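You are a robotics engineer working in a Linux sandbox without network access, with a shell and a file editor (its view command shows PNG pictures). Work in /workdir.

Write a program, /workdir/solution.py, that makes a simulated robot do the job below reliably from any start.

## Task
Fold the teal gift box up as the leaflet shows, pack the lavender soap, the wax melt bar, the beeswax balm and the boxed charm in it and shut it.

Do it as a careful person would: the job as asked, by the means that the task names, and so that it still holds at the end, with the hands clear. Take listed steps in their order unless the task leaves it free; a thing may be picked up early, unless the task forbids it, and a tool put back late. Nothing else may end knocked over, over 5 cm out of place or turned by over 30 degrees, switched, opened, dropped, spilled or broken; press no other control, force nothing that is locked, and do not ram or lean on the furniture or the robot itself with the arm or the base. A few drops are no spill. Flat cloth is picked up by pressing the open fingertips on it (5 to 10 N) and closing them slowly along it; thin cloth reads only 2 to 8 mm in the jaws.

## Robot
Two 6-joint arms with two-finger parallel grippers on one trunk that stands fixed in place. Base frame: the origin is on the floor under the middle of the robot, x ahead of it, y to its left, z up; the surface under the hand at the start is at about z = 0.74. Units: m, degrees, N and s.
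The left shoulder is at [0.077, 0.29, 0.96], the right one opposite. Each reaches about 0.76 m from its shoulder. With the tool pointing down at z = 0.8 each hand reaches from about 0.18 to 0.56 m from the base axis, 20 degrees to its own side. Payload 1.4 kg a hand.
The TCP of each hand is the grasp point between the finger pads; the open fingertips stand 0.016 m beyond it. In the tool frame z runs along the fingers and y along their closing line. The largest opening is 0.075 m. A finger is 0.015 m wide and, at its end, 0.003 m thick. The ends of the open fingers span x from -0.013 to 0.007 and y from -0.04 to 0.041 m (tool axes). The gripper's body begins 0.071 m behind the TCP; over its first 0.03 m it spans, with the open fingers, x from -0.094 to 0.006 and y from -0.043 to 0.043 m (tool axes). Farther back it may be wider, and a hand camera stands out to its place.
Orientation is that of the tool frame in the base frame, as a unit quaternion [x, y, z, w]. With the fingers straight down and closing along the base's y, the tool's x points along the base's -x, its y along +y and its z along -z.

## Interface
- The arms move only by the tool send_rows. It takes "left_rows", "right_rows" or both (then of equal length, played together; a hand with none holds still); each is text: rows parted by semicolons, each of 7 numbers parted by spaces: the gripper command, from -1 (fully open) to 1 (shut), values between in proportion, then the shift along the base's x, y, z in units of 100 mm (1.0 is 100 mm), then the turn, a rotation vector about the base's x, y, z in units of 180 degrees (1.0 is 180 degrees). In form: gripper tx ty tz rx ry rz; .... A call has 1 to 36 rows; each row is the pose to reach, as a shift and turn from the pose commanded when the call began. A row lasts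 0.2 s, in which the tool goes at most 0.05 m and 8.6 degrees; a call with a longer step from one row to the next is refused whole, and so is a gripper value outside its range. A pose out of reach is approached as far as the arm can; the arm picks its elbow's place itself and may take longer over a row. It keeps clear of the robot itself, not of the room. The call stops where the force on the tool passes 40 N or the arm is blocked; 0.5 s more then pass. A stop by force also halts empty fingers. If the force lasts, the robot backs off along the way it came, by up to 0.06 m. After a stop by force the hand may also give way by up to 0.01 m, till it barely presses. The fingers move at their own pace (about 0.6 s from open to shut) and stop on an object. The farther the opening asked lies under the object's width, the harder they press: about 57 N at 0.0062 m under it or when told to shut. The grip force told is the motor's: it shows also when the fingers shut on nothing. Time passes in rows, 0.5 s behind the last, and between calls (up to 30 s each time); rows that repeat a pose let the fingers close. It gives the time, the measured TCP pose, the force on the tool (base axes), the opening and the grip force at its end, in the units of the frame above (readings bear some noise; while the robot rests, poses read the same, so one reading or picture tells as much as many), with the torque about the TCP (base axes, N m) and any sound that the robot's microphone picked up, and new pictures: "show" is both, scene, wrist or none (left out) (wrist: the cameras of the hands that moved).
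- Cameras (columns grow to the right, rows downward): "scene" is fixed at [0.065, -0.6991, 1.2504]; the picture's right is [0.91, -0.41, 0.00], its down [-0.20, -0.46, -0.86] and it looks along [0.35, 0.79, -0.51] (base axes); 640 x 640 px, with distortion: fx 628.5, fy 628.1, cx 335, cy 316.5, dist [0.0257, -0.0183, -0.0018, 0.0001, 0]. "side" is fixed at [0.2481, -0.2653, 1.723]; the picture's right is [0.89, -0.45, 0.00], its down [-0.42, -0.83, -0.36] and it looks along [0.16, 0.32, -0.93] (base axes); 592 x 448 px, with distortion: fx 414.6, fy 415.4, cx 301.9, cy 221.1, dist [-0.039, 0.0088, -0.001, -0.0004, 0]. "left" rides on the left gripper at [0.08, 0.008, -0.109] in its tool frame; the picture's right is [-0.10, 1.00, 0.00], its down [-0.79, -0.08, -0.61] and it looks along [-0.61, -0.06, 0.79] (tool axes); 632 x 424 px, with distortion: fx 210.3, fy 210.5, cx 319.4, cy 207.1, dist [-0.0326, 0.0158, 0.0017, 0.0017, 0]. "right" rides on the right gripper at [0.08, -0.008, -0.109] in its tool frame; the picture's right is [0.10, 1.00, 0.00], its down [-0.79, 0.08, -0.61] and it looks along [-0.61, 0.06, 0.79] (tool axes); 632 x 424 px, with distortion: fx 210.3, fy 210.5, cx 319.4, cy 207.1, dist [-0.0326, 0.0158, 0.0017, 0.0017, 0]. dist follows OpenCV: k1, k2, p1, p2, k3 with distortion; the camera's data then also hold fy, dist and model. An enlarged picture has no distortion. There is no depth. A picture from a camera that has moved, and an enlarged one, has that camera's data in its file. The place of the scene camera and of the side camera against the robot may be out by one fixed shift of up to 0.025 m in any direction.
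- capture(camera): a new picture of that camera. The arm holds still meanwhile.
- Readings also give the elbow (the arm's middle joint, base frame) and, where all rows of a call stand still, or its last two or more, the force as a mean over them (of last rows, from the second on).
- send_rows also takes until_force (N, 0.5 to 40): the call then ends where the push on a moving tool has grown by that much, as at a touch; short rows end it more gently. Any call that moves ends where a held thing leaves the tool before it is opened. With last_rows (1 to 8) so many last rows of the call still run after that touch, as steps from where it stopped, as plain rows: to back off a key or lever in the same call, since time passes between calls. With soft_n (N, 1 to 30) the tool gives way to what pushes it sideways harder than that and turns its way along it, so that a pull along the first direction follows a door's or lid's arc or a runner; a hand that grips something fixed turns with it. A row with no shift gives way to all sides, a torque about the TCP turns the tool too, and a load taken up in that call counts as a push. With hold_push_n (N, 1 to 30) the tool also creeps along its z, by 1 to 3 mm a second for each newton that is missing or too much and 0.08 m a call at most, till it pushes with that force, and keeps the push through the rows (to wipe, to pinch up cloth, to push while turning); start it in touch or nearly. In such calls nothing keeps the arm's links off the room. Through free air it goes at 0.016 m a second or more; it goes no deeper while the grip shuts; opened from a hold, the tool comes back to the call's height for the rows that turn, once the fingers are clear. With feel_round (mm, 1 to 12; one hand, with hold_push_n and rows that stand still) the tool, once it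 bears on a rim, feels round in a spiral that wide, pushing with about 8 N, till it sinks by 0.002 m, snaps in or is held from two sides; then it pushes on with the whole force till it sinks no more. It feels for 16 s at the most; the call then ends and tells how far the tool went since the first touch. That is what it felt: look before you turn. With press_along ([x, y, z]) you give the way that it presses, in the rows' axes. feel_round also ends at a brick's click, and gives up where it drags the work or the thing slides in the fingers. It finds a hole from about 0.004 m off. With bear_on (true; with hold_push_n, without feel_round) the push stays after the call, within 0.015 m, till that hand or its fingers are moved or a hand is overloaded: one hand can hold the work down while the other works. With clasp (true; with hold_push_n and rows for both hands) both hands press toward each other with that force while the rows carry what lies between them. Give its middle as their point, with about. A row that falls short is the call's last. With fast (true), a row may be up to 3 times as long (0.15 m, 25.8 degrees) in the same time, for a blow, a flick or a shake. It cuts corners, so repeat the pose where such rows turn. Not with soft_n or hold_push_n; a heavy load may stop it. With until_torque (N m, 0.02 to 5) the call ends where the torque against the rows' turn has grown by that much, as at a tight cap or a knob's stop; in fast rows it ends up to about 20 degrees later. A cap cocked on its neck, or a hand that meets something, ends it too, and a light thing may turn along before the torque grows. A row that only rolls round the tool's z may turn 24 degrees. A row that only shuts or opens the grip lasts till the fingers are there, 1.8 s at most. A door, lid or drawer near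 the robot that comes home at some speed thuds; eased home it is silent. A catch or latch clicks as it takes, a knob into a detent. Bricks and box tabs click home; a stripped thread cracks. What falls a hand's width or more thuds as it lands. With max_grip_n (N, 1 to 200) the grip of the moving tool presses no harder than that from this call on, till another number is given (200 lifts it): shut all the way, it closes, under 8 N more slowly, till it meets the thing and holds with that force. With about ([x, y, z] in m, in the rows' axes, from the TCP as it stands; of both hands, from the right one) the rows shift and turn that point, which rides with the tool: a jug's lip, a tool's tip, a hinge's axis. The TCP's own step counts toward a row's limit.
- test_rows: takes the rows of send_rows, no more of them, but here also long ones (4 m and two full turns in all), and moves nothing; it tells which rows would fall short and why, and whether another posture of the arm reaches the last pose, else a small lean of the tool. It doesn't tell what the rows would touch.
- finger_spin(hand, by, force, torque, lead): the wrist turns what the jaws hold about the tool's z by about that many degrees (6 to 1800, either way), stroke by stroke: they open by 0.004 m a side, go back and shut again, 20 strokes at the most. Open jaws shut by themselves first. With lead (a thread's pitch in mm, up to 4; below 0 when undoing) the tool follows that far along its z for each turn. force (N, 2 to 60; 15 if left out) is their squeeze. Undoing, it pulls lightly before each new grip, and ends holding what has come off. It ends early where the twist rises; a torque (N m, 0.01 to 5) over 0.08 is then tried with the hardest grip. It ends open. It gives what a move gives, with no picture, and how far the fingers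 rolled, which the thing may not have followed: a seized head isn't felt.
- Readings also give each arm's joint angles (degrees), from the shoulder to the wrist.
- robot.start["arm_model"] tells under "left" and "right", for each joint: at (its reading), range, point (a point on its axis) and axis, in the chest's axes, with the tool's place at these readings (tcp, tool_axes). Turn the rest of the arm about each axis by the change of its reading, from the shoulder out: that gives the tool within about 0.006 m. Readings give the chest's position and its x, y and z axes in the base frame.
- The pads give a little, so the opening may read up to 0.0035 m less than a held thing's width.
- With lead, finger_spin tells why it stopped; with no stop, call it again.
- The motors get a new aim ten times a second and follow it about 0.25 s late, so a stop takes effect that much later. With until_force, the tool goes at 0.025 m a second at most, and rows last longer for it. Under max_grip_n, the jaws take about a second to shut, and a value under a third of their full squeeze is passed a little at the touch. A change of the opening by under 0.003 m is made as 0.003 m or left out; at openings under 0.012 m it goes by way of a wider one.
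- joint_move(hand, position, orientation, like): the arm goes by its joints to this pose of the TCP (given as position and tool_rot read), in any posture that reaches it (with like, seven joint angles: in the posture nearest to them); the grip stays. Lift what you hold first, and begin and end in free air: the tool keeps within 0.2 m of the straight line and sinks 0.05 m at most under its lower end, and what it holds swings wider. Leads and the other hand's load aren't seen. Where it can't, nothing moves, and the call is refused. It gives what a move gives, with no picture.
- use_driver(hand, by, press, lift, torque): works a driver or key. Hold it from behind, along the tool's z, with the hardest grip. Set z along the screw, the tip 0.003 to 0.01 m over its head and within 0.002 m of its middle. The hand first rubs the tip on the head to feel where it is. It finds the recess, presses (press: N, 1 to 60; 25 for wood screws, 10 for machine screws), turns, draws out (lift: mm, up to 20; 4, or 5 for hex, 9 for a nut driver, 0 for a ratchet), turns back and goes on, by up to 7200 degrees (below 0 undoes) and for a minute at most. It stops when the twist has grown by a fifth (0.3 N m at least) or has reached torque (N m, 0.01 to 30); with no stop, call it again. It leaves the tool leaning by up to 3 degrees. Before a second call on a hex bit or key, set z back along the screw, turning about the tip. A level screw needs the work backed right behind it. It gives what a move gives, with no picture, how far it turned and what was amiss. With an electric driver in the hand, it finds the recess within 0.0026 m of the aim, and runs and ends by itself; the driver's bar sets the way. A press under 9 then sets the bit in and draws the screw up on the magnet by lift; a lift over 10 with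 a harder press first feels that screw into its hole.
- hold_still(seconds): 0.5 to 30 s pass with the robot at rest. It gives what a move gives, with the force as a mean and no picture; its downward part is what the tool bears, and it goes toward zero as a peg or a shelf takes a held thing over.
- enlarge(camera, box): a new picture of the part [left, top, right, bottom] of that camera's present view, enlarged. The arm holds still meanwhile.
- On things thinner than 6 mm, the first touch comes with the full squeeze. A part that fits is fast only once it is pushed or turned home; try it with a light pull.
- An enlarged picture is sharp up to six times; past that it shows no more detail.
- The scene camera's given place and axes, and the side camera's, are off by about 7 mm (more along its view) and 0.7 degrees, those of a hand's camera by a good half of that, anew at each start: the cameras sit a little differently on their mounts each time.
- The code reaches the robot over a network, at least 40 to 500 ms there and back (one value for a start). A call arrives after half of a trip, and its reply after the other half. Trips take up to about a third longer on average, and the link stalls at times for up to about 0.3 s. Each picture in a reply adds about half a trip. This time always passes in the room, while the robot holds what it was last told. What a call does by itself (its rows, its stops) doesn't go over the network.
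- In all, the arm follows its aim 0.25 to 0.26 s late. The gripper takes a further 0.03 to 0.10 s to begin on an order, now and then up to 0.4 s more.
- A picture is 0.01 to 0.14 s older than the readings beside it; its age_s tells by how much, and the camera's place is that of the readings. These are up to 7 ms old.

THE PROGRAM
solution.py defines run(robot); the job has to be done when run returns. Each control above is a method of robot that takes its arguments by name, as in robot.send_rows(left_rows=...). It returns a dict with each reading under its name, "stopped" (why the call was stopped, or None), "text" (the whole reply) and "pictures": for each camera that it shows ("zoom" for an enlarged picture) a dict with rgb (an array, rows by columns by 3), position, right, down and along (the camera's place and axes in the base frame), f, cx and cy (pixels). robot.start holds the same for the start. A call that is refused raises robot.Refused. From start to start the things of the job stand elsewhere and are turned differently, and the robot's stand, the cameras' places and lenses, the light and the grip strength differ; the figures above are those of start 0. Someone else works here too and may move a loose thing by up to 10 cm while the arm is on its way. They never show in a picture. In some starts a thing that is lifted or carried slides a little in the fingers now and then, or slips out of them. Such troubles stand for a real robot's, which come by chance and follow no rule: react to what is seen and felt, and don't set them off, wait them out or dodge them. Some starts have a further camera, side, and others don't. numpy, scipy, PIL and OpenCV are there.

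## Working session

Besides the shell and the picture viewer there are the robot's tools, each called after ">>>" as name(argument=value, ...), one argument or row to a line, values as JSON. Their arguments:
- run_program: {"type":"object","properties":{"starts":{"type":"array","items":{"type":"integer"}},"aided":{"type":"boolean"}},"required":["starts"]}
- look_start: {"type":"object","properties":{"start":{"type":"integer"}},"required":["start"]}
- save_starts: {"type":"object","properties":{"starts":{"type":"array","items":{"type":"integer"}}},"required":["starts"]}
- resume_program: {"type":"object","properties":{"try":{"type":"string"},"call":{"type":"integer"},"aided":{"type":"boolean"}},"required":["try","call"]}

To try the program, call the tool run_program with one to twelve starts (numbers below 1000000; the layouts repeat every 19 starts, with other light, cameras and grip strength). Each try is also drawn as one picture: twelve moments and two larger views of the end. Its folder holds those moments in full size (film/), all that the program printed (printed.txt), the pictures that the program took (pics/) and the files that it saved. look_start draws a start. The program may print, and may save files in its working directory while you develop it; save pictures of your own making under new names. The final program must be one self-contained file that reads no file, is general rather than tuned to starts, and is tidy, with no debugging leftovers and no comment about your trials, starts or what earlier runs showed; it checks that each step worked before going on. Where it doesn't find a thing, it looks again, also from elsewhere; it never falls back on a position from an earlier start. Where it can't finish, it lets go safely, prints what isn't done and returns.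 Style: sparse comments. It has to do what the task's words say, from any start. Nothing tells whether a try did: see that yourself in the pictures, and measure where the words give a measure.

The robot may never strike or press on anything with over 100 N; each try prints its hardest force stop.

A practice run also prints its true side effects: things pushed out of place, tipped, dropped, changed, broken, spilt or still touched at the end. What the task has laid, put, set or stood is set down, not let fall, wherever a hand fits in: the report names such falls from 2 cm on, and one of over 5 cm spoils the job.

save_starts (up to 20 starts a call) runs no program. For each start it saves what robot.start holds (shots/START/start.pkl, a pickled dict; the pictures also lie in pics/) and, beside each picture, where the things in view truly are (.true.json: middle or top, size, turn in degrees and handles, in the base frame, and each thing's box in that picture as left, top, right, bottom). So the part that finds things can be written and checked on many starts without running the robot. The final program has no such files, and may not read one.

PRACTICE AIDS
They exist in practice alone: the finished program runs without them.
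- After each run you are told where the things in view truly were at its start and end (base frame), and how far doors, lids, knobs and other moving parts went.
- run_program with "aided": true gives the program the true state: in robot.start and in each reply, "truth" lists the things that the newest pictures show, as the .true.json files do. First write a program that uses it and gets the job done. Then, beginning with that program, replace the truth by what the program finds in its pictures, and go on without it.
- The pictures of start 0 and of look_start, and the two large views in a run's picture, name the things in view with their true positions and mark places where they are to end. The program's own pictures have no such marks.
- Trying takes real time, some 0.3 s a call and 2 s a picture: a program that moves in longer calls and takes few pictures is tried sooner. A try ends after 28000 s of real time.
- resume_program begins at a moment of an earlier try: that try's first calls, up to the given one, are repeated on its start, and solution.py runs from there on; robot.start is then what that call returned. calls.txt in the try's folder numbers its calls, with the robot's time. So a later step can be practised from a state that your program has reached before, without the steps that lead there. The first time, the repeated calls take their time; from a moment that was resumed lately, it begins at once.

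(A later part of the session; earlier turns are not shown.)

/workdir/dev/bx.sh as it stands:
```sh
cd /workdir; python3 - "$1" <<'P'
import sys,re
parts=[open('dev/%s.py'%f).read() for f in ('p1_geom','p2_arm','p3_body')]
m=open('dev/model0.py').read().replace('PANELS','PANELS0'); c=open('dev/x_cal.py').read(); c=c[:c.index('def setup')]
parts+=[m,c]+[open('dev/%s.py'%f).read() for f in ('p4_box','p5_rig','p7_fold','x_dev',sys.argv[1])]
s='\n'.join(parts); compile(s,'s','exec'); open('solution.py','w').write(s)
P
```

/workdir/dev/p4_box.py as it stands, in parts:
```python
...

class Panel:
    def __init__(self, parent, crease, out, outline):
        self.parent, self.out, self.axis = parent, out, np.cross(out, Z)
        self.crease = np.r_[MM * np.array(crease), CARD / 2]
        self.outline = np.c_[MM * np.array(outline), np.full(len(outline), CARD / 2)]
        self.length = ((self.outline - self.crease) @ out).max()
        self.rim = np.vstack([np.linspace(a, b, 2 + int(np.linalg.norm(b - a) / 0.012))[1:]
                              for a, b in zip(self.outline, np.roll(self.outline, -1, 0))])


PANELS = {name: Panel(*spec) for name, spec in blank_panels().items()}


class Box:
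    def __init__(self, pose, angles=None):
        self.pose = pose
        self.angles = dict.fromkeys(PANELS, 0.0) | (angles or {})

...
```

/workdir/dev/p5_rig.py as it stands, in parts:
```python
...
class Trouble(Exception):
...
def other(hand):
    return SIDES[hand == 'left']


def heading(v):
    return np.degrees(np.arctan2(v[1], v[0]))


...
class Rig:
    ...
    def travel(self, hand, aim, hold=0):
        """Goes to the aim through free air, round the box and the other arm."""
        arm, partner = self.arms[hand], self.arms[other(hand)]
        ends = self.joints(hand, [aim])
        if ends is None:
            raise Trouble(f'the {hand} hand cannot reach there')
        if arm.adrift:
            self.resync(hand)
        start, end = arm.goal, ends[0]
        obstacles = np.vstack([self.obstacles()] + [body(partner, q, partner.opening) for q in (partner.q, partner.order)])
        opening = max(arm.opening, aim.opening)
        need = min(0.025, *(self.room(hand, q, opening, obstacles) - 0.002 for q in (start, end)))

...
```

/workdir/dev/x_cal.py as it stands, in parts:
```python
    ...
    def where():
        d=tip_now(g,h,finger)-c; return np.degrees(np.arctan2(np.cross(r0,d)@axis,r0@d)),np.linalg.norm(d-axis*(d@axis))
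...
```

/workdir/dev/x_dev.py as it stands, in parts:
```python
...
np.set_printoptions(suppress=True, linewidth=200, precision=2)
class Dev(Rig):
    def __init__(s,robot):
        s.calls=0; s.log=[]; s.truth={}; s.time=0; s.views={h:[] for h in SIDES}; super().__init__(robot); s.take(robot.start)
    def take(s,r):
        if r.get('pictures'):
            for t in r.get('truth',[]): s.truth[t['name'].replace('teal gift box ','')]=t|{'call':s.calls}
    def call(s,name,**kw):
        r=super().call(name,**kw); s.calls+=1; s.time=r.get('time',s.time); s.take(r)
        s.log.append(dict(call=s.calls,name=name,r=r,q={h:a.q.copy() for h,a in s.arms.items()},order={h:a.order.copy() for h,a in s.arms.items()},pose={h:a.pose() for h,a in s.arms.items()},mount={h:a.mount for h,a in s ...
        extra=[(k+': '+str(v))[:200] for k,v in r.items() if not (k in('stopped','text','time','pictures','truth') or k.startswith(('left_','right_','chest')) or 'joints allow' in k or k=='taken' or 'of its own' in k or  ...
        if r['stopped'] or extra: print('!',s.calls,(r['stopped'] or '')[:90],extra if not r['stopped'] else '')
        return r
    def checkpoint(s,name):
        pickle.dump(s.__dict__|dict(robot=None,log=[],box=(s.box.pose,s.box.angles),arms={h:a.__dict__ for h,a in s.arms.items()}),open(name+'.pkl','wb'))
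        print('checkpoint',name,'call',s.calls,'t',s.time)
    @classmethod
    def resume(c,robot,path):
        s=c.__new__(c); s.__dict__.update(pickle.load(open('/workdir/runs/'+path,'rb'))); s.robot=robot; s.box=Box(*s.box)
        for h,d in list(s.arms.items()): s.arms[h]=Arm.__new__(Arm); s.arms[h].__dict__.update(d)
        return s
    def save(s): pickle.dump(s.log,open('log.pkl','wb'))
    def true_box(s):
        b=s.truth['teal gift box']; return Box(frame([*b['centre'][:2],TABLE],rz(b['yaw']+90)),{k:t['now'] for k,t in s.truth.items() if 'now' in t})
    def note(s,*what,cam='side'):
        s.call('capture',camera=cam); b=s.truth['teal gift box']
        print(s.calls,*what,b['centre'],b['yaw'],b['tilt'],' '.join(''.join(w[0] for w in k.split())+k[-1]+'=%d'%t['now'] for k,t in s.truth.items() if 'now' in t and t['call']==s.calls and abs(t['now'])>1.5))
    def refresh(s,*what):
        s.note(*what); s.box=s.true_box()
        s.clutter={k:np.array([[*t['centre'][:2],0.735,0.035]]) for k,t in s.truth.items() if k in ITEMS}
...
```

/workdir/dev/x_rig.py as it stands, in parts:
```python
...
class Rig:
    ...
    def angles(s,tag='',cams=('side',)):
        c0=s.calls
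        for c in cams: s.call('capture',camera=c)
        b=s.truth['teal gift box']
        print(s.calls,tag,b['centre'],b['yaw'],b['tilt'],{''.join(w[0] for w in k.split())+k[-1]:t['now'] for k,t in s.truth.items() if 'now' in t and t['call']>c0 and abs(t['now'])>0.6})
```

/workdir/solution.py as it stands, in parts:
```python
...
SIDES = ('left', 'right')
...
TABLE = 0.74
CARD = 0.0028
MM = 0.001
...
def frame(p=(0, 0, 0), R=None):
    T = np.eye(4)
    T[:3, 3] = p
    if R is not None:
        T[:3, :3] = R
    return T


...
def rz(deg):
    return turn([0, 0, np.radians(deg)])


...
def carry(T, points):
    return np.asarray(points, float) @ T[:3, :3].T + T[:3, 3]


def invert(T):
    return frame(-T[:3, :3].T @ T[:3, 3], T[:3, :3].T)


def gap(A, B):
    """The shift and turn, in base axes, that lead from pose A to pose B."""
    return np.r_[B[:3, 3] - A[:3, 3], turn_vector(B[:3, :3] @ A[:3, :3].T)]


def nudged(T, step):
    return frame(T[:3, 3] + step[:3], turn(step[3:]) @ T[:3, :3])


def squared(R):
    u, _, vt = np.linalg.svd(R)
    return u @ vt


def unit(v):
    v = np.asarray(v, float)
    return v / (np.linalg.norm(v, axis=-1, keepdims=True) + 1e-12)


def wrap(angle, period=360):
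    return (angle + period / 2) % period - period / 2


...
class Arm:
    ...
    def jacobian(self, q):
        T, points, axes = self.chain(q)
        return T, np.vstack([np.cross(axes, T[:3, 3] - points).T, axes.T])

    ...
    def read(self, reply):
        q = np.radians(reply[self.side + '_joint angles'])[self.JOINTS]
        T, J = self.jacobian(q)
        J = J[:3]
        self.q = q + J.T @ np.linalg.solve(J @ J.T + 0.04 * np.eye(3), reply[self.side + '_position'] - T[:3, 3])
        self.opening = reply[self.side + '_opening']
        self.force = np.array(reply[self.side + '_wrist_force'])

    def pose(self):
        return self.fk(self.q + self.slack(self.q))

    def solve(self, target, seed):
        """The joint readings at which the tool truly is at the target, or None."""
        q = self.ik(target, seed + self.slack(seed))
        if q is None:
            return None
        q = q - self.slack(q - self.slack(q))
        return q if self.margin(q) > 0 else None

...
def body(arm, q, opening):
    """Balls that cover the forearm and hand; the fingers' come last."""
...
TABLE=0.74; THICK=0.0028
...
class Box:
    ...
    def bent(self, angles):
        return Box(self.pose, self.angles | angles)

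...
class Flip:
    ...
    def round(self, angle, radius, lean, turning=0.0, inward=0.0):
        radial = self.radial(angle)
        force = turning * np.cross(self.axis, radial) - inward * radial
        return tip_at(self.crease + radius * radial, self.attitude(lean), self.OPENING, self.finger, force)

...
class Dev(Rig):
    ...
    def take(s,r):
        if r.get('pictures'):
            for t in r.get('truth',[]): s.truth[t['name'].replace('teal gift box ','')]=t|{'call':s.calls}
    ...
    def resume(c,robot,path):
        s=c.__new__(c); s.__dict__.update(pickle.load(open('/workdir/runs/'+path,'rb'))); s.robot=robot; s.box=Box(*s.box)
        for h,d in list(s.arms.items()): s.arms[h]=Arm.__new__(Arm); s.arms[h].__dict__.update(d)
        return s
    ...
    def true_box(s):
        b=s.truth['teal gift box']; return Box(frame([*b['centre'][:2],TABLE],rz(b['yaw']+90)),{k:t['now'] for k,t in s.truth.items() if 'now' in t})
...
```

```bash
cd /workdir; ls runs/029_start6/pics/*left.png runs/029_start6/pics/*right.png | tr '\n' ' '; cat dev/mont.py; cat dev/model0.py | sed -n 25,74p; cd runs; python3 ../dev/mont.py 2 632 031_start6/pics/189_left.png 031_start6/pics/198_left.png $(ls 029_start6/pics/*left.png | sed -n '2p;4p') $(ls 029_start6/pics/*right.png | sed -n '3p;4p')
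```

```text
runs/029_start6/pics/116_left.png runs/029_start6/pics/125_left.png runs/029_start6/pics/135_left.png runs/029_start6/pics/144_left.png runs/029_start6/pics/152_right.png runs/029_start6/pics/161_right.png runs/029_start6/pics/170_right.png runs/029_start6/pics/179_right.png runs/029_start6/pics/187_left.png import sys,glob
from PIL import Image, ImageDraw
def mont(fs,cols,w,out='/tmp/m.png',crop=None):
    ims=[Image.open(f).convert('RGB') for f in fs]
    if crop: ims=[i.crop(crop) for i in ims]
    ims=[i.resize((w,int(i.height*w/i.width)),Image.LANCZOS) for i in ims]
    h=max(i.height for i in ims)
    W=Image.new('RGB',(cols*w,h*((len(ims)+cols-1)//cols)))
    for k,(im,f) in enumerate(zip(ims,fs)):
        d=ImageDraw.Draw(im); t=f.split('/')[-1][:-4]; d.rectangle([0,0,7*len(t),12],fill='black'); d.text((1,0),t,fill='yellow')
        W.paste(im,((k%cols)*w,(k//cols)*h))
    W.save(out)
if __name__=='__main__':
    mont(sys.argv[3:],int(sys.argv[1]),int(sys.argv[2]))
def project(cam,P):
    d=(P-cam['p'])@cam['R']; z=np.maximum(d[...,2],1e-3); x=d[...,0]/z; y=d[...,1]/z
    k1,k2,p1,p2=cam['dist'][:4]; r2=np.minimum(x*x+y*y,6); s=1+k1*r2+k2*r2*r2
    return np.stack([cam['cx']+cam['fx']*(x*s+2*p1*x*y+p2*(r2+2*x*x)),cam['cy']+cam['fy']*(y*s+p1*(r2+2*y*y)+2*p2*x*y)],-1)
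def camera(pic):
    R=np.stack([pic['right'],pic['down'],pic['along']],1); u,_,vt=np.linalg.svd(R)
    return dict(p=np.array(pic['position'],float),R=u@vt,fx=pic['f'],fy=pic.get('fy',pic['f']),cx=pic['cx'],cy=pic['cy'],dist=np.array(pic.get('dist',[0]*5),float))
def flat_edges(step=5):
    polys=[np.array(p[3],float) for p in PANELS.values()]
    pts=[];nr=[]
    for k,poly in enumerate(polys+[np.array(s,float) for s in SLOTS]):
        for a,b in zip(poly,np.roll(poly,-1,0)):
            L=np.linalg.norm(b-a)
            if L<4: continue
            n=max(1,int(L/step)); t=(b-a)/L; nn=np.array([t[1],-t[0]])
            for s in (np.arange(n)+.5)/n:
                q=a+(b-a)*s
                if k>=len(polys) or not any(cv2.pointPolygonTest(p.astype('f4'),tuple(q+nn*d),False)>=0 for p in polys for d in (1,4.5)):
                    pts.append(q);nr.append(nn)
    return np.array(pts)/1000,np.array(nr)
EP,EN=flat_edges()
def fit_cam(cam,rgb,box,show=None):
    c,a=box; B=Rot.from_rotvec([0,0,a]).as_matrix()
    f=rgb.astype('f4'); T=(f[...,1]-f[...,0])/(f[...,1]+f[...,0]+10); V=f.max(-1)
    cam=dict(cam); N=np.c_[EN,np.zeros(len(EN))]@B.T
    P0=np.c_[EP,np.zeros(len(EP))]@B.T+[*c,TABLE]
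    H,W=T.shape
    for rng in (40,30,20,12,8,5,4,3,3):
        P=P0.copy(); P[:,2]+=THICK*(((cam['p']-P)*N).sum(1)<0)
        q=project(cam,P); tg=project(cam,P+np.cross([0,0,1],N)*1e-3)-q; n=np.c_[tg[:,1],-tg[:,0]]; n/=np.linalg.norm(n,axis=1)[:,None]+1e-9
        n*=np.sign(((project(cam,P+N*1e-3)-q)*n).sum(1))[:,None]
        s=np.arange(-rng-2,rng+2.01,.5); X=(q[:,None]+s[None,:,None]*n[:,None]).astype('f4')
        t=cv2.remap(T,X[...,0],X[...,1],cv2.INTER_LINEAR,borderValue=np.nan); v=cv2.remap(V,X[...,0],X[...,1],cv2.INTER_LINEAR)
        ins=t[:,:-8];out=t[:,8:]; cross=(t[:,3:-5]>0.08)&(t[:,4:-4]<=0.08)&(ins>0.15)&(out<-0.03)&(v[:,8:]>70)
        d=np.where(cross,np.abs(s[4:-4]),1e9); j=d.argmin(1); i=np.arange(len(j)); ok=(d[i,j]<1e8)&(((P-cam['p'])@cam['R'])[:,2]>0.03)
        t0=t[i,j+3];t1=t[i,j+4]; off=s[j+3]+.5*(t0-0.08)/(t0-t1+1e-9)
        P=P[ok];n=n[ok];tgt=q[ok]+off[ok,None]*n
        def mv(x): return dict(cam,p=cam['p']+x[:3],R=Rot.from_rotvec(x[3:]).as_matrix()@cam['R'])
        res=lambda x:((project(mv(x),P)-tgt)*n).sum(1)
        x=np.zeros(6)
        for it in range(4):
            r=res(x); J=np.stack([(res(x+e*1e-5)-r)/1e-5 for e in np.eye(6)],1); w=1/(1+(r/(rng/4))**2)
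            x-=np.linalg.solve(J.T@(J*w[:,None])+np.diag([1e4]*3+[4e2]*3)*rng/10,J.T@(w*r))
        cam=mv(x); r=res(np.zeros(6))
    if show is not None:
        im=cv2.resize(rgb,None,fx=2,fy=2)
        for p in project(cam,P0+[0,0,THICK/2]): cv2.circle(im,tuple(int(z) for z in np.clip(p*2+.5,-1e4,1e4)),1,(255,0,0),-1)
        for p in tgt: cv2.circle(im,tuple(int(z) for z in p*2+.5),1,(255,255,0),-1)
        show.append(im)
    return cam,len(r),np.median(np.abs(r))
```

View /tmp/m.png

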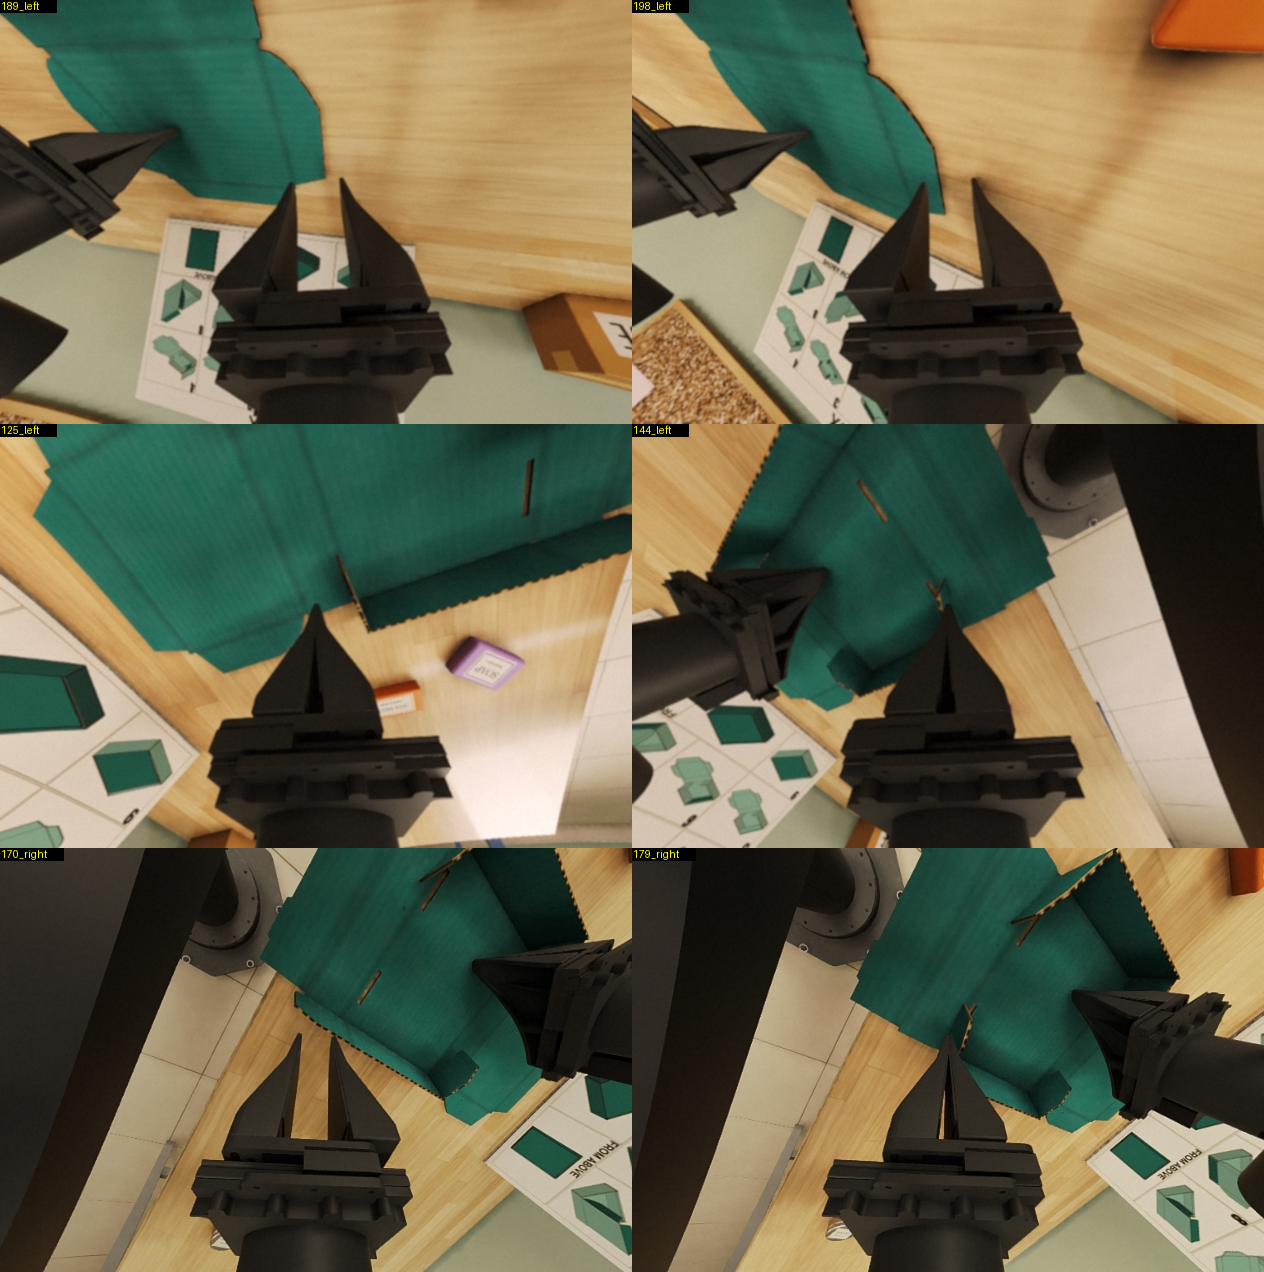

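```bash
cd /workdir; python3 - <<'E'
p='dev/p4_box.py'; s=open(p).read()
a=s.index("class Panel:"); b=s.index("PANELS = {")
s=s[:a]+'''class Panel:
    def __init__(self, parent, crease, out, outline):
        self.parent, self.out, self.axis = parent, out, np.cross(out, Z)
        self.crease = np.r_[MM * np.array(crease), CARD / 2]
        self.outline = np.c_[MM * np.array(outline), np.full(len(outline), CARD / 2)]
        self.length = ((self.outline - self.crease) @ out).max()
        self.rim = np.vstack([np.linspace(a, b, 2 + int(np.linalg.norm(b - a) / 0.012))[1:]
                              for a, b in zip(self.outline, np.roll(self.outline, -1, 0))])
        self.stencil = np.zeros((640, 1280), np.uint8)
        cv2.fillPoly(self.stencil, [np.int32(np.round(2 * np.array(outline) + [640, 320]))], 1)

    def covers(self, points):
        cells = np.clip(np.round(points[:, :2] * 2000 + [640, 320]), 0, [1279, 639]).astype(int)
        return self.stencil[cells[:, 1], cells[:, 0]] > 0


'''+s[b:]
open(p,'w').write(s)
E
cat > dev/p6_see.py <<'E'

class View:
    """A picture and the pose of its camera (x right, y down, z along)."""

    def __init__(self, picture, pose=None, blockers=()):
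        axes = np.stack([picture['right'], picture['down'], picture['along']], 1)
        self.pose = frame(picture['position'], squared(axes)) if pose is None else pose
        self.focal = np.array([picture['f'], picture.get('fy', picture['f'])])
        self.centre = np.array([picture['cx'], picture['cy']])
        self.dist = picture.get('dist', np.zeros(5))
        self.rgb = np.float32(picture['rgb'])
        self.blockers = np.reshape(blockers, (-1, 4))
        red, green, _ = cv2.split(self.rgb)
        self.teal = (green - red) / (green + red + 16)

    def project(self, points):
        local = carry(invert(self.pose), points)
        xy = local[..., :2] / np.maximum(local[..., 2:], 1e-3)
        r2 = np.minimum((xy ** 2).sum(-1, keepdims=True), 6)
        k1, k2, p1, p2 = self.dist[:4]
        return self.centre + self.focal * (xy * (1 + k1 * r2 + k2 * r2 ** 2 + 2 * xy @ [[p2], [p1]]) + r2 * [p2, p1])

    def sample(self, image, pixels):
        return cv2.remap(image, np.float32(pixels), None, cv2.INTER_LINEAR, borderMode=cv2.BORDER_REPLICATE)

    def shows(self, points):
        """Whether these points lie in the picture, with no arm before them."""
        pixels = self.project(points)
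        seen = ((pixels > 3) & (pixels < np.array(self.teal.shape[::-1]) - 4)).all(-1)
        rays, balls = points - self.pose[:3, 3], self.blockers[:, :3] - self.pose[:3, 3]
        along = np.clip(unit(rays) @ balls.T, 0, np.linalg.norm(rays, axis=-1, keepdims=True))
        miss = (balls ** 2).sum(1) - 2 * along * (unit(rays) @ balls.T) + along ** 2
        return seen & (miss > self.blockers[:, 3] ** 2).all(-1)


def panel_edges():
    """Points along all outlines: panel number, place, outward direction, and whether the card is cut there."""
    found = []
    for number, panel in enumerate(PANELS.values()):
        corners = panel.outline
        for a, b in zip(corners, np.roll(corners, -1, 0)):
            out = np.cross(unit(b - a), Z) * np.sign(cv2.contourArea(np.float32(corners[:, :2]), True))
            count = int(np.linalg.norm(b - a) / 0.005)
            found += [[number, *(a + (b - a) * (k + 0.5) / count), *out] for k in range(count)]
    found = np.array(found)
    beyond = found[:, 1:4] + 0.001 * found[:, 4:]
    return found[:, 0].astype(int), found[:, 1:4], found[:, 4:], ~np.any([p.covers(beyond) for p in PANELS.values()], 0)


OWNER, EDGE, OUTWARD, CUT = panel_edges()
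NAMES = list(PANELS)


def hinges_of(name):
    return [] if name == 'base' else [name] + hinges_of(PANELS[name].parent)


MOVES = np.array([[hinge in hinges_of(name) for hinge in NAMES] for name in NAMES])


def card_depth(frames, eye, points):
    """How far along each ray, as a share of the way to its point, the nearest card lies."""
    nearest = np.full(len(points), np.inf)
    for name, panel in PANELS.items():
        back = invert(frames[name])
        start, rays = carry(back, eye), (points - eye) @ back[:3, :3].T
        share = (CARD / 2 - start[2]) / (rays[:, 2] + 1e-12)
        hit = (share > 0) & panel.covers(start + share[:, None] * rays)
        nearest[hit] = np.minimum(nearest[hit], share[hit])
    return nearest


Marks = namedtuple('Marks', 'owner point across pixel normal stripe cut')


def expected_marks(view, box):
    """Edges that the view should show: steps from teal to other things, and pale cut edges between teal faces."""
    frames, eye = box.frames(), view.pose[:3, 3]
    poses = np.array([frames[name] for name in NAMES])[OWNER]
    points = np.einsum('nij,nj->ni', poses[:, :3, :3], EDGE) + poses[:, :3, 3]
    keep = np.flatnonzero(view.shows(points))
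    points, faces = points[keep], poses[keep, :3, 2]
    outward = np.einsum('nij,nj->ni', poses[keep, :3, :3], OUTWARD[keep])
    rays = points - eye
    across = unit(np.cross(rays, np.cross(faces, outward)))
    across *= np.sign((across * outward).sum(1, keepdims=True))
    near_face = -CARD / 2 * np.sign((faces * rays).sum(1)) * (faces * across).sum(1)
    pixel = view.project(points)
    normal = (view.project(points + MM * across) - pixel) / MM
    along = unit(view.project(points + MM * np.cross(faces, outward)) - pixel)
    normal -= along * (normal * along).sum(1, keepdims=True)
    scale = np.linalg.norm(normal, axis=1) + 1e-9
    probes = [points + across * offset[:, None] for offset in
              (0 * scale, np.abs(near_face) + 2.5 / scale, near_face - 2.5 / scale)]
    here, outside, inside = card_depth(frames, eye, np.vstack(probes)).reshape(3, -1)
    hidden = 1 - 0.006 / np.linalg.norm(rays, axis=1)
    width = -2 * near_face * scale
    stripe = np.isfinite(outside)
    good = (np.minimum(here, outside) > hidden) & np.isfinite(inside) & (~stripe | CUT[keep] & (width > 1.6))
    points += across * np.where(stripe | ~CUT[keep], 0, near_face)[:, None]
    marks = OWNER[keep], points, across / scale[:, None], view.project(points), unit(normal), stripe * width, CUT[keep]
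    return Marks(*(field[good] for field in marks))


def responses(view, marks, reach):
    """How well each mark fits at each half-pixel offset along its normal."""
    pad = 8
    offsets = np.arange(-2 * (reach + pad), 2 * (reach + pad) + 1) / 2
    lines = marks.pixel[:, None] + offsets[:, None] * marks.normal[:, None]
    along = marks.normal[:, None, ::-1] * [1, -1]
    teal = np.mean([view.sample(view.teal, lines + k * along) for k in (-1.5, 0, 1.5)], 0)
    teal = np.clip(teal / max(0.08, 0.6 * np.percentile(teal, 80)), 0, 1)
    columns = np.arange(2 * pad, len(offsets) - 2 * pad)
    span = np.minimum(np.round(marks.stripe + 3), 2 * pad).astype(int)[:, None]
    before, after = (np.take_along_axis(teal, columns + k * span, 1) for k in (-1, 1))
    middle = (teal[:, columns - 1] + teal[:, columns] + teal[:, columns + 1]) / 3
    step = (before + teal[:, columns - 1] - after - teal[:, columns + 1]) / 2
    return offsets[columns], np.where(marks.stripe[:, None] > 0, np.minimum(before, after) - middle, step)


def support(view, box, reach=2):
    """The number of marks that the picture bears out, and the number expected."""
    marks = expected_marks(view, box)
    if not len(marks.owner):
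        return 0.0, 0
    return np.clip(responses(view, marks, reach)[1].max(1) / 0.5, 0, 1).sum(), len(marks.owner)


def merit(views, box, reach=2):
    return sum(found - 0.45 * expected for found, expected in (support(view, box, reach) for view in views))


def refine(views, box, doubt, reaches=(24, 16, 10, 6, 4, 3, 3)):
    """Fits the box and each camera's pose to the pictures; doubt gives the spread of the box's place and angles."""
    camera = [0.003] * 3 + [0.017] * 3
    spread = np.r_[doubt['place'], doubt['place'], doubt['place'] * 6,
                   np.radians([doubt.get(name, 5 if box.angles[name] else 0.7) for name in NAMES]), camera * len(views)]
    state, shared = np.zeros(len(spread)), 3 + len(NAMES)
    for reach in reaches:
        rows, misses, weights = [np.empty((0, len(spread)))], [[]], [[]]
        frames = box.frames()
        creases = np.array([carry(frames[name], panel.crease) for name, panel in PANELS.items()])
        axes = np.array([frames[name][:3, :3] @ panel.axis for name, panel in PANELS.items()])
        for k, view in enumerate(views):
            marks = expected_marks(view, box)
            if not len(marks.owner):
                continue
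            offsets, fits = responses(view, marks, reach)
            peak = (fits * np.exp(-(offsets / reach) ** 2)).argmax(1)
            near = np.maximum(fits - 0.15, 0) ** 2 * (np.abs(offsets - offsets[peak, None]) <= 1.5) + 1e-9
            misses.append(near @ offsets / near.sum(1))
            weights.append((fits[np.arange(len(peak)), peak] > 0.3) * np.where(marks.cut, 1, 0.25))
            pull = marks.across / (marks.across ** 2).sum(1, keepdims=True)
            J = np.zeros((len(peak), len(spread)))
            J[:, :3] = np.c_[pull[:, :2], np.cross(marks.point - box.pose[:3, 3], pull)[:, 2]]
            J[:, 3:shared] = MOVES[marks.owner] * (np.cross(marks.point[:, None] - creases, pull[:, None]) * axes).sum(2)
            J[:, shared + 6 * k:shared + 6 * k + 6] = -np.c_[pull, np.cross(marks.point - view.pose[:3, 3], pull)]
            rows.append(J)
        J, miss, weight = np.vstack(rows), np.concatenate(misses), np.concatenate(weights)
        step = np.zeros(len(spread))
        for _ in range(5):
            w = weight / (1 + ((miss - J @ step) / (reach / 4)) ** 2) / (1 + reach / 3) ** 2
            normal = J.T @ (J * w[:, None]) + np.diag(spread ** -2)
            step = np.linalg.solve(normal, J.T @ (w * miss) - state / spread ** 2)
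        state += step
        box = Box(nudged(box.pose, np.r_[step[:2], 0, 0, 0, step[2]]),
                  {name: box.angles[name] + np.degrees(change) * (name in doubt or box.angles[name] != 0)
                   for name, change in zip(NAMES, step[3:shared])})
        for view, change in zip(views, step[shared:].reshape(-1, 6)):
            view.pose = nudged(view.pose, change)
    return box, dict(zip(NAMES, np.degrees(np.sqrt(np.diag(np.linalg.inv(normal))[3:shared]))))
E
sed -i "s/('p4_box','p5_rig','p7_fold'/('p4_box','p5_rig','p6_see','p7_fold'/" dev/bx.sh; sh dev/bx.sh e12
cat > dev/v0.py <<'E'
exec(open('/workdir/solution.py').read())
import glob
def draw(view,box,z=1.5):
    im=cv2.resize(view.rgb.astype('u1'),None,fx=z,fy=z); m=expected_marks(view,box)
    if len(m.owner):
        o,f=responses(view,m,2)
        for p,s,r in zip(m.pixel,m.stripe,f.max(1)): cv2.circle(im,tuple(int(v) for v in (p+.5)*z),1,((255,255,0) if s else (255,255,255)) if r>0.3 else (255,0,0),-1)
    return im
def sheet(ims,cols,out='/tmp/m.png'):
    h=max(i.shape[0] for i in ims); w=max(i.shape[1] for i in ims); S=np.zeros((h*((len(ims)+cols-1)//cols),w*cols,3),'u1')
    for k,i in enumerate(ims): S[k//cols*h:k//cols*h+i.shape[0],k%cols*w:k%cols*w+i.shape[1]]=i
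    cv2.imwrite(out,S[...,::-1])
def wrist_views(run,ck):
    g=Dev.resume(None,ck); L=pickle.load(open(f'/workdir/runs/{run}/log.pkl','rb')); op={h:0 for h in SIDES}
    for k,l in enumerate(L):
        for h in SIDES: op[h]=l['r'].get(h+'_opening',op[h])
        for h,pic in l['r'].get('pictures',{}).items():
            if h in SIDES and l['name']=='capture':
                for m in L[k:k+2]: g.take(m['r'])
                bl=np.vstack([body(g.arms[s],l['q'][s],op[s]) for s in SIDES]); pose=l['pose'][h]@l['mount'][h]
                bl=bl[np.linalg.norm(bl[:,:3]-pose[:3,3],axis=1)>bl[:,3]+0.03]
                yield l['call'],h,View(pic,pose,bl),g.true_box(),l
            else: g.take(l['r'])
E
cat > dev/v1.py <<'E'
exec(open('/workdir/dev/v0.py').read())
ims=[]
for run,ck in (('029_start6','027_start6/sides.pkl'),('031_start6','029_start6/ears.pkl')):
  for call,h,v,box,l in wrist_views(run,ck):
    box.angles={k:a if abs(a)>1 else 0 for k,a in box.angles.items()}
    p0=v.pose.copy(); t=time.time(); b,sd=refine([v],box,dict(place=0.0003)); dt=time.time()-t
    e=gap(l['pose'][h],v.pose@invert(l['mount'][h]))
    print(call,h,'%.2fs'%dt,np.round(support(v,b)),(e[:3]*1000).round(1),np.degrees(e[3:]).round(1),' '.join('%s %.0f/%.0f±%.0f'%(''.join(w[0] for w in k.split()),b.angles[k],a,sd[k]) for k,a in box.angles.items() if a))
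    ims.append(draw(v,b,1))
sheet([ims[k] for k in (1,3,6,7,9,10)],2)
E
python3 dev/v1.py
```

```text
91 left 0.03s [121. 123.] [0.  4.5 2.6] [-0.  -0.4 -0. ] ls 81/80±1 rs 80/80±5
99 left 0.03s [136. 142.] [-3.   4.4  2.9] [0.1 0.1 0.7] ls 74/73±1 lbe 83/84±1 rs 80/80±5
107 left 0.03s [149. 154.] [-0.7 -2.1  1.5] [-0.3  0.3  0.8] ls 73/73±1 lbe 84/84±5 rs 82/80±3
115 left 0.03s [147. 159.] [-4.6 -2.2  0.5] [-0.4  1.1  0.4] ls 79/80±1 lfe 68/71±1 lbe 84/84±5 rs 79/80±2
122 right 0.02s [122. 126.] [ 0.2 -1.6  2.7] [-0.2 -0.1  0.2] ls 80/80±5 lfe 71/71±5 lbe 84/84±5 rs 79/80±1
130 right 0.03s [152. 161.] [-1.5 -1.   1.7] [-0.3  0.2  0.3] ls 80/80±5 lfe 71/71±5 lbe 82/84±1 rs 71/73±1 rbe 86/88±1
138 right 0.03s [161. 164.] [ 0.6 -1.6  1. ] [-0.3  0.1  0.2] ls 80/80±2 lfe 71/71±1 lbe 84/84±5 rs 72/73±1 rbe 88/88±5
146 right 0.03s [180. 197.] [-3.4 -1.5 -0.8] [-0.7  0.4  0.5] ls 80/80±1 lfe 71/71±1 lbe 84/84±5 rs 77/78±1 rfe 75/76±1 rbe 88/88±5
153 left 0.03s [ 99. 108.] [-6.2 13.   2.3] [-0.4 -0.4  0.5] ls 80/80±5 lfe 71/71±5 lbe 84/84±5 rs 78/78±5 rfe 76/76±5 rbe 88/88±5
154 left 0.02s [ 98. 111.] [-6.5 13.7  2.7] [-0.2 -0.5  0.8] ls 80/80±5 lfe 71/71±5 lbe 84/84±5 rs 78/78±5 rfe 76/76±5 rbe 88/88±5
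162 left 0.02s [ 99. 104.] [-3.   9.2  0.9] [-1.3 -1.2  0.3] ls 80/80±5 lfe 71/71±5 lbe 84/84±5 rs 78/78±5 rfe 76/76±5 rbe 88/88±5
171 left 0.02s [100. 105.] [-2.9  8.5  0.2] [-1.  -1.   0.3] ls 80/80±5 lfe 71/71±5 lbe 84/84±5 rs 78/78±5 rfe 76/76±5 rbe 87/87±5
180 left 0.02s [ 96. 100.] [-2.2  8.8  0.5] [-0.9 -1.2  0.3] ls 80/80±5 lfe 71/71±5 lbe 84/84±5 rs 78/78±5 rfe 76/76±5 rbe 87/87±5
```

View /tmp/m.png

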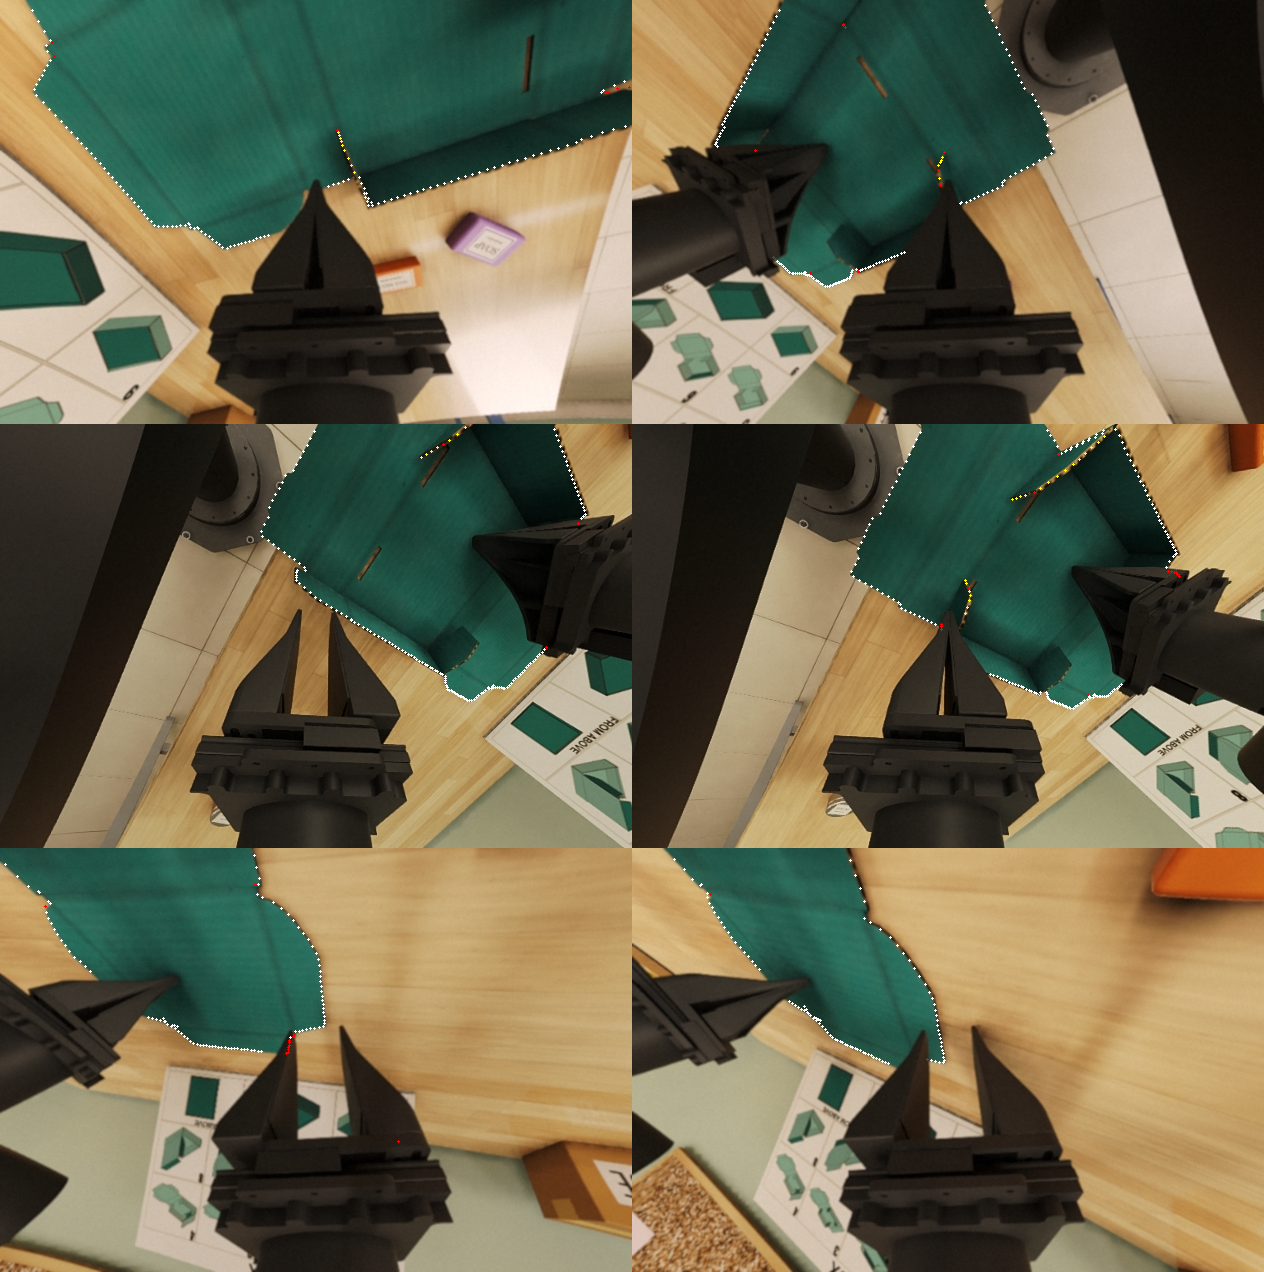

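```bash
cd /workdir; python3 - <<'E'
p='dev/p6_see.py'; s=open(p).read()
a=s.index("def merit(")
s=s[:a]+'''ARM_SPREAD = np.radians([3.4] * 6 + [0.01, 0.08, 0.2, 0.7, 0.7, 0.01])
POSTURE_SPREAD = np.radians([0.15, 0.15, 0.2, 0.5, 0.5, 0.4])
PLACE, ANGLES, POSTURE = slice(0, 3), slice(27, 43), slice(43, 49)
ARM_ERRORS = {'left': slice(3, 15), 'right': slice(15, 27)}


class Fit:
    """One step of a Kalman filter over the box's place and the arms' errors, with the folds' angles fitted alongside."""

    def __init__(self, view, arm, box, covariance, doubt):
        self.view, self.arm, self.prior, self.doubt = view, arm, box, doubt
        loose = [doubt.get(name, 4 if box.angles[name] else 0.5) for name in NAMES]
        self.covariance = np.diag(np.r_[np.zeros(27), np.radians(loose), POSTURE_SPREAD] ** 2)
        self.covariance[:27, :27] = covariance
        self.state = np.zeros(49)
        self.load = arm.weight(arm.q)
        self.update()

    def update(self):
        arm, state = self.arm, self.state
        offset, flex = state[ARM_ERRORS[arm.side]].reshape(2, 6)
        self.tool, self.jacobian = arm.jacobian(arm.q + arm.offset + offset + (arm.flex + flex) * self.load + state[POSTURE])
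        self.view.pose = self.tool @ arm.mount
        changes = dict(zip(NAMES, np.degrees(state[ANGLES])))
        self.box = Box(nudged(self.prior.pose, np.r_[state[:2], 0, 0, 0, state[2]]),
                       {name: angle + changes[name] * (name in self.doubt or angle != 0)
                        for name, angle in self.prior.angles.items()})

    def slopes(self, marks):
        """Pixels by which each mark moves with each part of the state."""
        frames = self.box.frames()
        creases = np.array([carry(frames[name], panel.crease) for name, panel in PANELS.items()])
        axes = np.array([frames[name][:3, :3] @ panel.axis for name, panel in PANELS.items()])
        pull = marks.across / (marks.across ** 2).sum(1, keepdims=True)
        joints = -np.c_[pull, np.cross(marks.point - self.tool[:3, 3], pull)] @ self.jacobian
        J = np.zeros((len(pull), 49))
        J[:, PLACE] = np.c_[pull[:, :2], np.cross(marks.point - self.box.pose[:3, 3], pull)[:, 2]]
        J[:, ANGLES] = MOVES[marks.owner] * (np.cross(marks.point[:, None] - creases, pull[:, None]) * axes).sum(2)
        J[:, ARM_ERRORS[self.arm.side]] = np.c_[joints, joints * self.load]
        J[:, POSTURE] = joints
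        return J

    def improve(self, reaches):
        precision = self.precision = np.linalg.inv(self.covariance)
        for reach in reaches:
            marks = expected_marks(self.view, self.box)
            if not len(marks.owner):
                return
            offsets, fits = responses(self.view, marks, reach)
            peak = (fits * np.exp(-(offsets / reach) ** 2)).argmax(1)
            near = np.maximum(fits - 0.15, 0) ** 2 * (np.abs(offsets - offsets[peak, None]) <= 1.5) + 1e-9
            miss = near @ offsets / near.sum(1)
            weight = (fits[np.arange(len(peak)), peak] > 0.3) * np.where(marks.cut, 1, 0.25) / (0.5 + reach / 3) ** 2
            J, step = self.slopes(marks), np.zeros(49)
            for _ in range(5):
                w = weight / (1 + ((miss - J @ step) / (reach / 4)) ** 2)
                self.precision = J.T @ (J * w[:, None]) + precision
                step = np.linalg.solve(self.precision, J.T @ (w * miss) - precision @ self.state)
            self.state += step
            self.update()

    def merit(self, box):
        found, expected = support(self.view, box)
        return found - 0.45 * expected

    def try_angles(self, name, angles):
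        now = self.box.angles[name]
        angle = max(angles, key=lambda a: self.merit(self.box.bent({name: a})) - 0.01 * abs(a - now))
        self.prior = self.prior.bent({name: angle})
        self.state[27 + NAMES.index(name)] = 0
        self.update()

    def trusted(self):
        found, expected = support(self.view, self.box)
        return found > 30 and found > 0.7 * expected

    def spread(self, name):
        k = 27 + NAMES.index(name)
        return np.degrees(np.sqrt(np.linalg.inv(self.precision)[k, k]))


def locate(views, box, span, swing):
    """Searches for the place at which the box's outline best matches the teal in the views."""
    frames, back = box.frames(), invert(box.pose)
    poses = np.array([frames[name] for name in NAMES])[OWNER[::4]]
    inner, outer = (np.einsum('nij,nj->ni', poses[:, :3, :3], EDGE[::4] + k * OUTWARD[::4]) + poses[:, :3, 3]
                    for k in (-0.01, 0.014))
    probes = []
    for view in views:
        beyond = outer[np.isinf(card_depth(frames, view.pose[:3, 3], outer))]
        votes = np.r_[np.full(len(inner), len(beyond) / len(inner)), -np.ones(len(beyond))]
        probes.append((view, view.verdicts(), carry(back, np.vstack([inner, beyond])), votes))
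    pose = box.pose
    for reach, step, sweep, angle_step in ((span, 0.016, swing, 8), (0.016, 0.004, 8, 2)):
        steps = np.arange(-reach, reach + MM, step)
        shifts = np.array([(x, y, 0) for x in steps for y in steps])
        found = []
        for angle in np.arange(-sweep, sweep + 1, angle_step):
            turned = frame(pose[:3, 3], rz(angle) @ pose[:3, :3])
            scores = sum(view.sample(verdicts, view.project(carry(turned, points) + shifts[:, None]), False) @ votes
                         for view, verdicts, points, votes in probes)
            found.append((scores.max(), frame(shifts[scores.argmax()]) @ turned))
        pose = max(found, key=lambda entry: entry[0])[1]
    return Box(pose, box.angles)


class Watcher(Rig):
    """A rig that follows the box with its hand cameras."""

    def __init__(self, robot):
        super().__init__(robot)
        self.covariance = np.diag(np.r_[0.03, 0.03, 0.15, ARM_SPREAD, ARM_SPREAD] ** 2)

    def view(self, hand):
        picture = self.call('capture', camera=hand)['pictures'][hand]
        pose = self.arms[hand].pose() @ self.arms[hand].mount
        balls = np.vstack([body(arm, arm.q, arm.opening) for arm in self.arms.values()])
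        return View(picture, pose, balls[np.linalg.norm(balls[:, :3] - pose[:3, 3], axis=1) > balls[:, 3] + 0.03])

    def disturb(self, distance):
        self.covariance[PLACE, PLACE] += np.diag([distance, distance, 6 * distance]) ** 2

    def look(self, hand, unsure=None, view=None):
        """Updates the box from this hand's camera; unsure gives the angles to be tried for some folds."""
        arm, unsure, view = self.arms[hand], unsure or {}, view or self.view(hand)
        for lost in (False, True):
            box, covariance = self.box, self.covariance.copy()
            if lost:
                view.pose = arm.pose() @ arm.mount
                box = locate([view], box, 0.12, 32)
                covariance[PLACE, PLACE] += np.diag([0.03, 0.03, 0.15]) ** 2
            fit = Fit(view, arm, box, covariance, dict.fromkeys(unsure, 8))
            fit.improve((32, 24, 16, 10, 6, 4))
            for name, angles in unsure.items():
                fit.try_angles(name, angles)
            fit.improve((6, 4, 3, 3))
            if fit.trusted():
                self.accept(fit)
                return fit
        raise Trouble('the box is not seen where it should be')

    def accept(self, fit):
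        self.box, self.covariance = fit.box, np.linalg.inv(fit.precision)[:27, :27]
        for hand, arm in self.arms.items():
            offset, flex = fit.state[ARM_ERRORS[hand]].reshape(2, 6)
            arm.offset, arm.flex = arm.offset + offset, arm.flex + flex
        fit.arm.local = fit.state[POSTURE]

    def find_fingertips(self, hand):
        """Trims the camera's place on the hand by where it shows the two fingertips."""
        arm = self.arms[hand]
        view = View(self.call('enlarge', camera=hand, box=[225, 145, 415, 272])['pictures']['zoom'], arm.mount)
        bright = cv2.GaussianBlur(view.rgb.max(-1), (0, 0), 0.8)
        r, rows, misses = int(view.focal[0] * 0.075), [], []
        for finger in (-1, 1):
            point = np.array([0.0055, finger * (arm.opening / 2 + 0.003), 0.016])
            pixel = view.project(point)
            slopes = (view.project(point + 1e-4 * np.eye(3)) - pixel).T / 1e-4
            corner = np.maximum(pixel.astype(int) - r, 0)
            patch = bright[corner[1]:int(pixel[1] + 1.5 * r), corner[0]:int(pixel[0] + r)]
            dark, light = np.percentile(patch[-r // 3:], 5), np.median(patch[:r // 3])
            _, labels, stats, _ = cv2.connectedComponentsWithStats(np.uint8(patch < dark + 0.55 * (light - dark)))
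            if light < dark + 25 or len(stats) < 2:
                return False
            spots, up = np.argwhere(labels == 1 + stats[1:, 4].argmax())[:, ::-1] + corner, unit(slopes[:, 0])
            heights = spots @ up
            apex = spots[heights > heights.max() - view.focal[0] * 0.004].mean(0)
            rows.append(-slopes)
            misses.append(apex + up * (heights.max() + 0.3 - apex @ up) - pixel)
        J, miss = np.vstack(rows), np.concatenate(misses)
        shift = np.linalg.lstsq(J, miss, rcond=None)[0]
        if np.linalg.norm(shift) > 0.014 or np.abs(miss - J @ shift).max() > view.focal[0] * 0.005:
            return False
        arm.mount = frame(shift) @ arm.mount
        return True
'''
s=s.replace("""    def sample(self, image, pixels):
        return cv2.remap(image, np.float32(pixels), None, cv2.INTER_LINEAR, borderMode=cv2.BORDER_REPLICATE)
""","""    def sample(self, image, pixels, extend=True):
        border = cv2.BORDER_REPLICATE if extend else cv2.BORDER_CONSTANT
        return cv2.remap(image, np.float32(pixels), None, cv2.INTER_LINEAR, borderMode=border)

    def verdicts(self):
        \"\"\"Per pixel: 1 for card, -1 for anything else that is light, 0 for the dark of the arms.\"\"\"
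        teal = cv2.GaussianBlur(self.teal, (0, 0), 1.5) > 0.16
        return cv2.GaussianBlur(np.float32(np.where(teal, 1, -1.0 * (self.rgb.max(-1) > 70))), (0, 0), 2)
""")
open(p,'w').write(s)
p='dev/p5_rig.py'; s=open(p).read()
s=s.replace("""        arm, partner = self.arms[hand], self.arms[other(hand)]
        ends =""","""        arm, partner = self.arms[hand], self.arms[other(hand)]
        arm.local = np.zeros(6)
        ends =""")
open(p,'w').write(s)
E
cat > dev/bx.sh <<'E'
cd /workdir; python3 - "$1" <<'P'
import sys,os
parts=[open('dev/%s.py'%f).read() for f in ('p1_geom','p2_arm','p3_body','p4_box','p5_rig','p6_see','p7_fold','p8_items','p9_job','x_dev',sys.argv[1]) if os.path.exists('dev/%s.py'%f)]
s='\n'.join(parts); compile(s,'s','exec'); open('solution.py','w').write(s)
P
E
sed -i 's/^class Dev(Rig)/class Dev(Watcher)/' dev/x_dev.py; sh dev/bx.sh e12
cat > dev/v2.py <<'E'
exec(open('/workdir/dev/v0.py').read())
import json
def load(k):
    st=pickle.load(open(f'/workdir/shots/{k}/start.pkl','rb')); T={}
    for f in glob.glob(f'/workdir/shots/{k}/pics/*.true.json'):
        d=json.load(open(f)); d=d if isinstance(d,list) else d['things']
        for t in d: T[t['name']]=t
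    class R:
        start=st
        def capture(s,camera): return dict(stopped=None,pictures={camera:st['pictures'][camera]})
    return Dev(R()),T
if __name__=='__main__':
  ims=[]
  for k in range(19):
    g,T=load(k); t=time.time(); vs=[g.view(h) for h in SIDES]; g.box=locate(vs,Box(frame([0.42,0.03,TABLE])),0.18,180); dt=time.time()-t
    b=T['teal gift box']; err=lambda:np.r_[(g.box.pose[:2,3]-b['centre'][:2])*1000,wrap(heading(g.box.pose[:3,0])-90-b['yaw'])].round(0)
    e0=err(); out=[]
    for h,v in zip(SIDES,vs):
        try: g.look(h,view=v); out.append(np.round(support(v,g.box)))
        except Trouble: out.append(('lost',np.round(support(v,g.box))))
    tl=[np.percentile(v.teal[v.teal>0.16],[20,80]).round(2) for v in vs]
    print(k,'%.1f'%dt,e0,err(),*out,*tl); ims.append(cv2.resize(draw(vs[0],g.box,1),None,fx=.5,fy=.5,interpolation=cv2.INTER_AREA))
  sheet(ims,4)
E
python3 dev/v2.py
```

```text
Traceback (most recent call last):
  File "/workdir/dev/v2.py", line 19, in <module>
    try: g.look(h,view=v); out.append(np.round(support(v,g.box)))
         ~~~~~~^^^^^^^^^^
  File "<string>", line 778, in look
  File "<string>", line 699, in improve
  File "<string>", line 683, in slopes
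ValueError: could not broadcast input array from shape (246,15) into shape (246,16)
```

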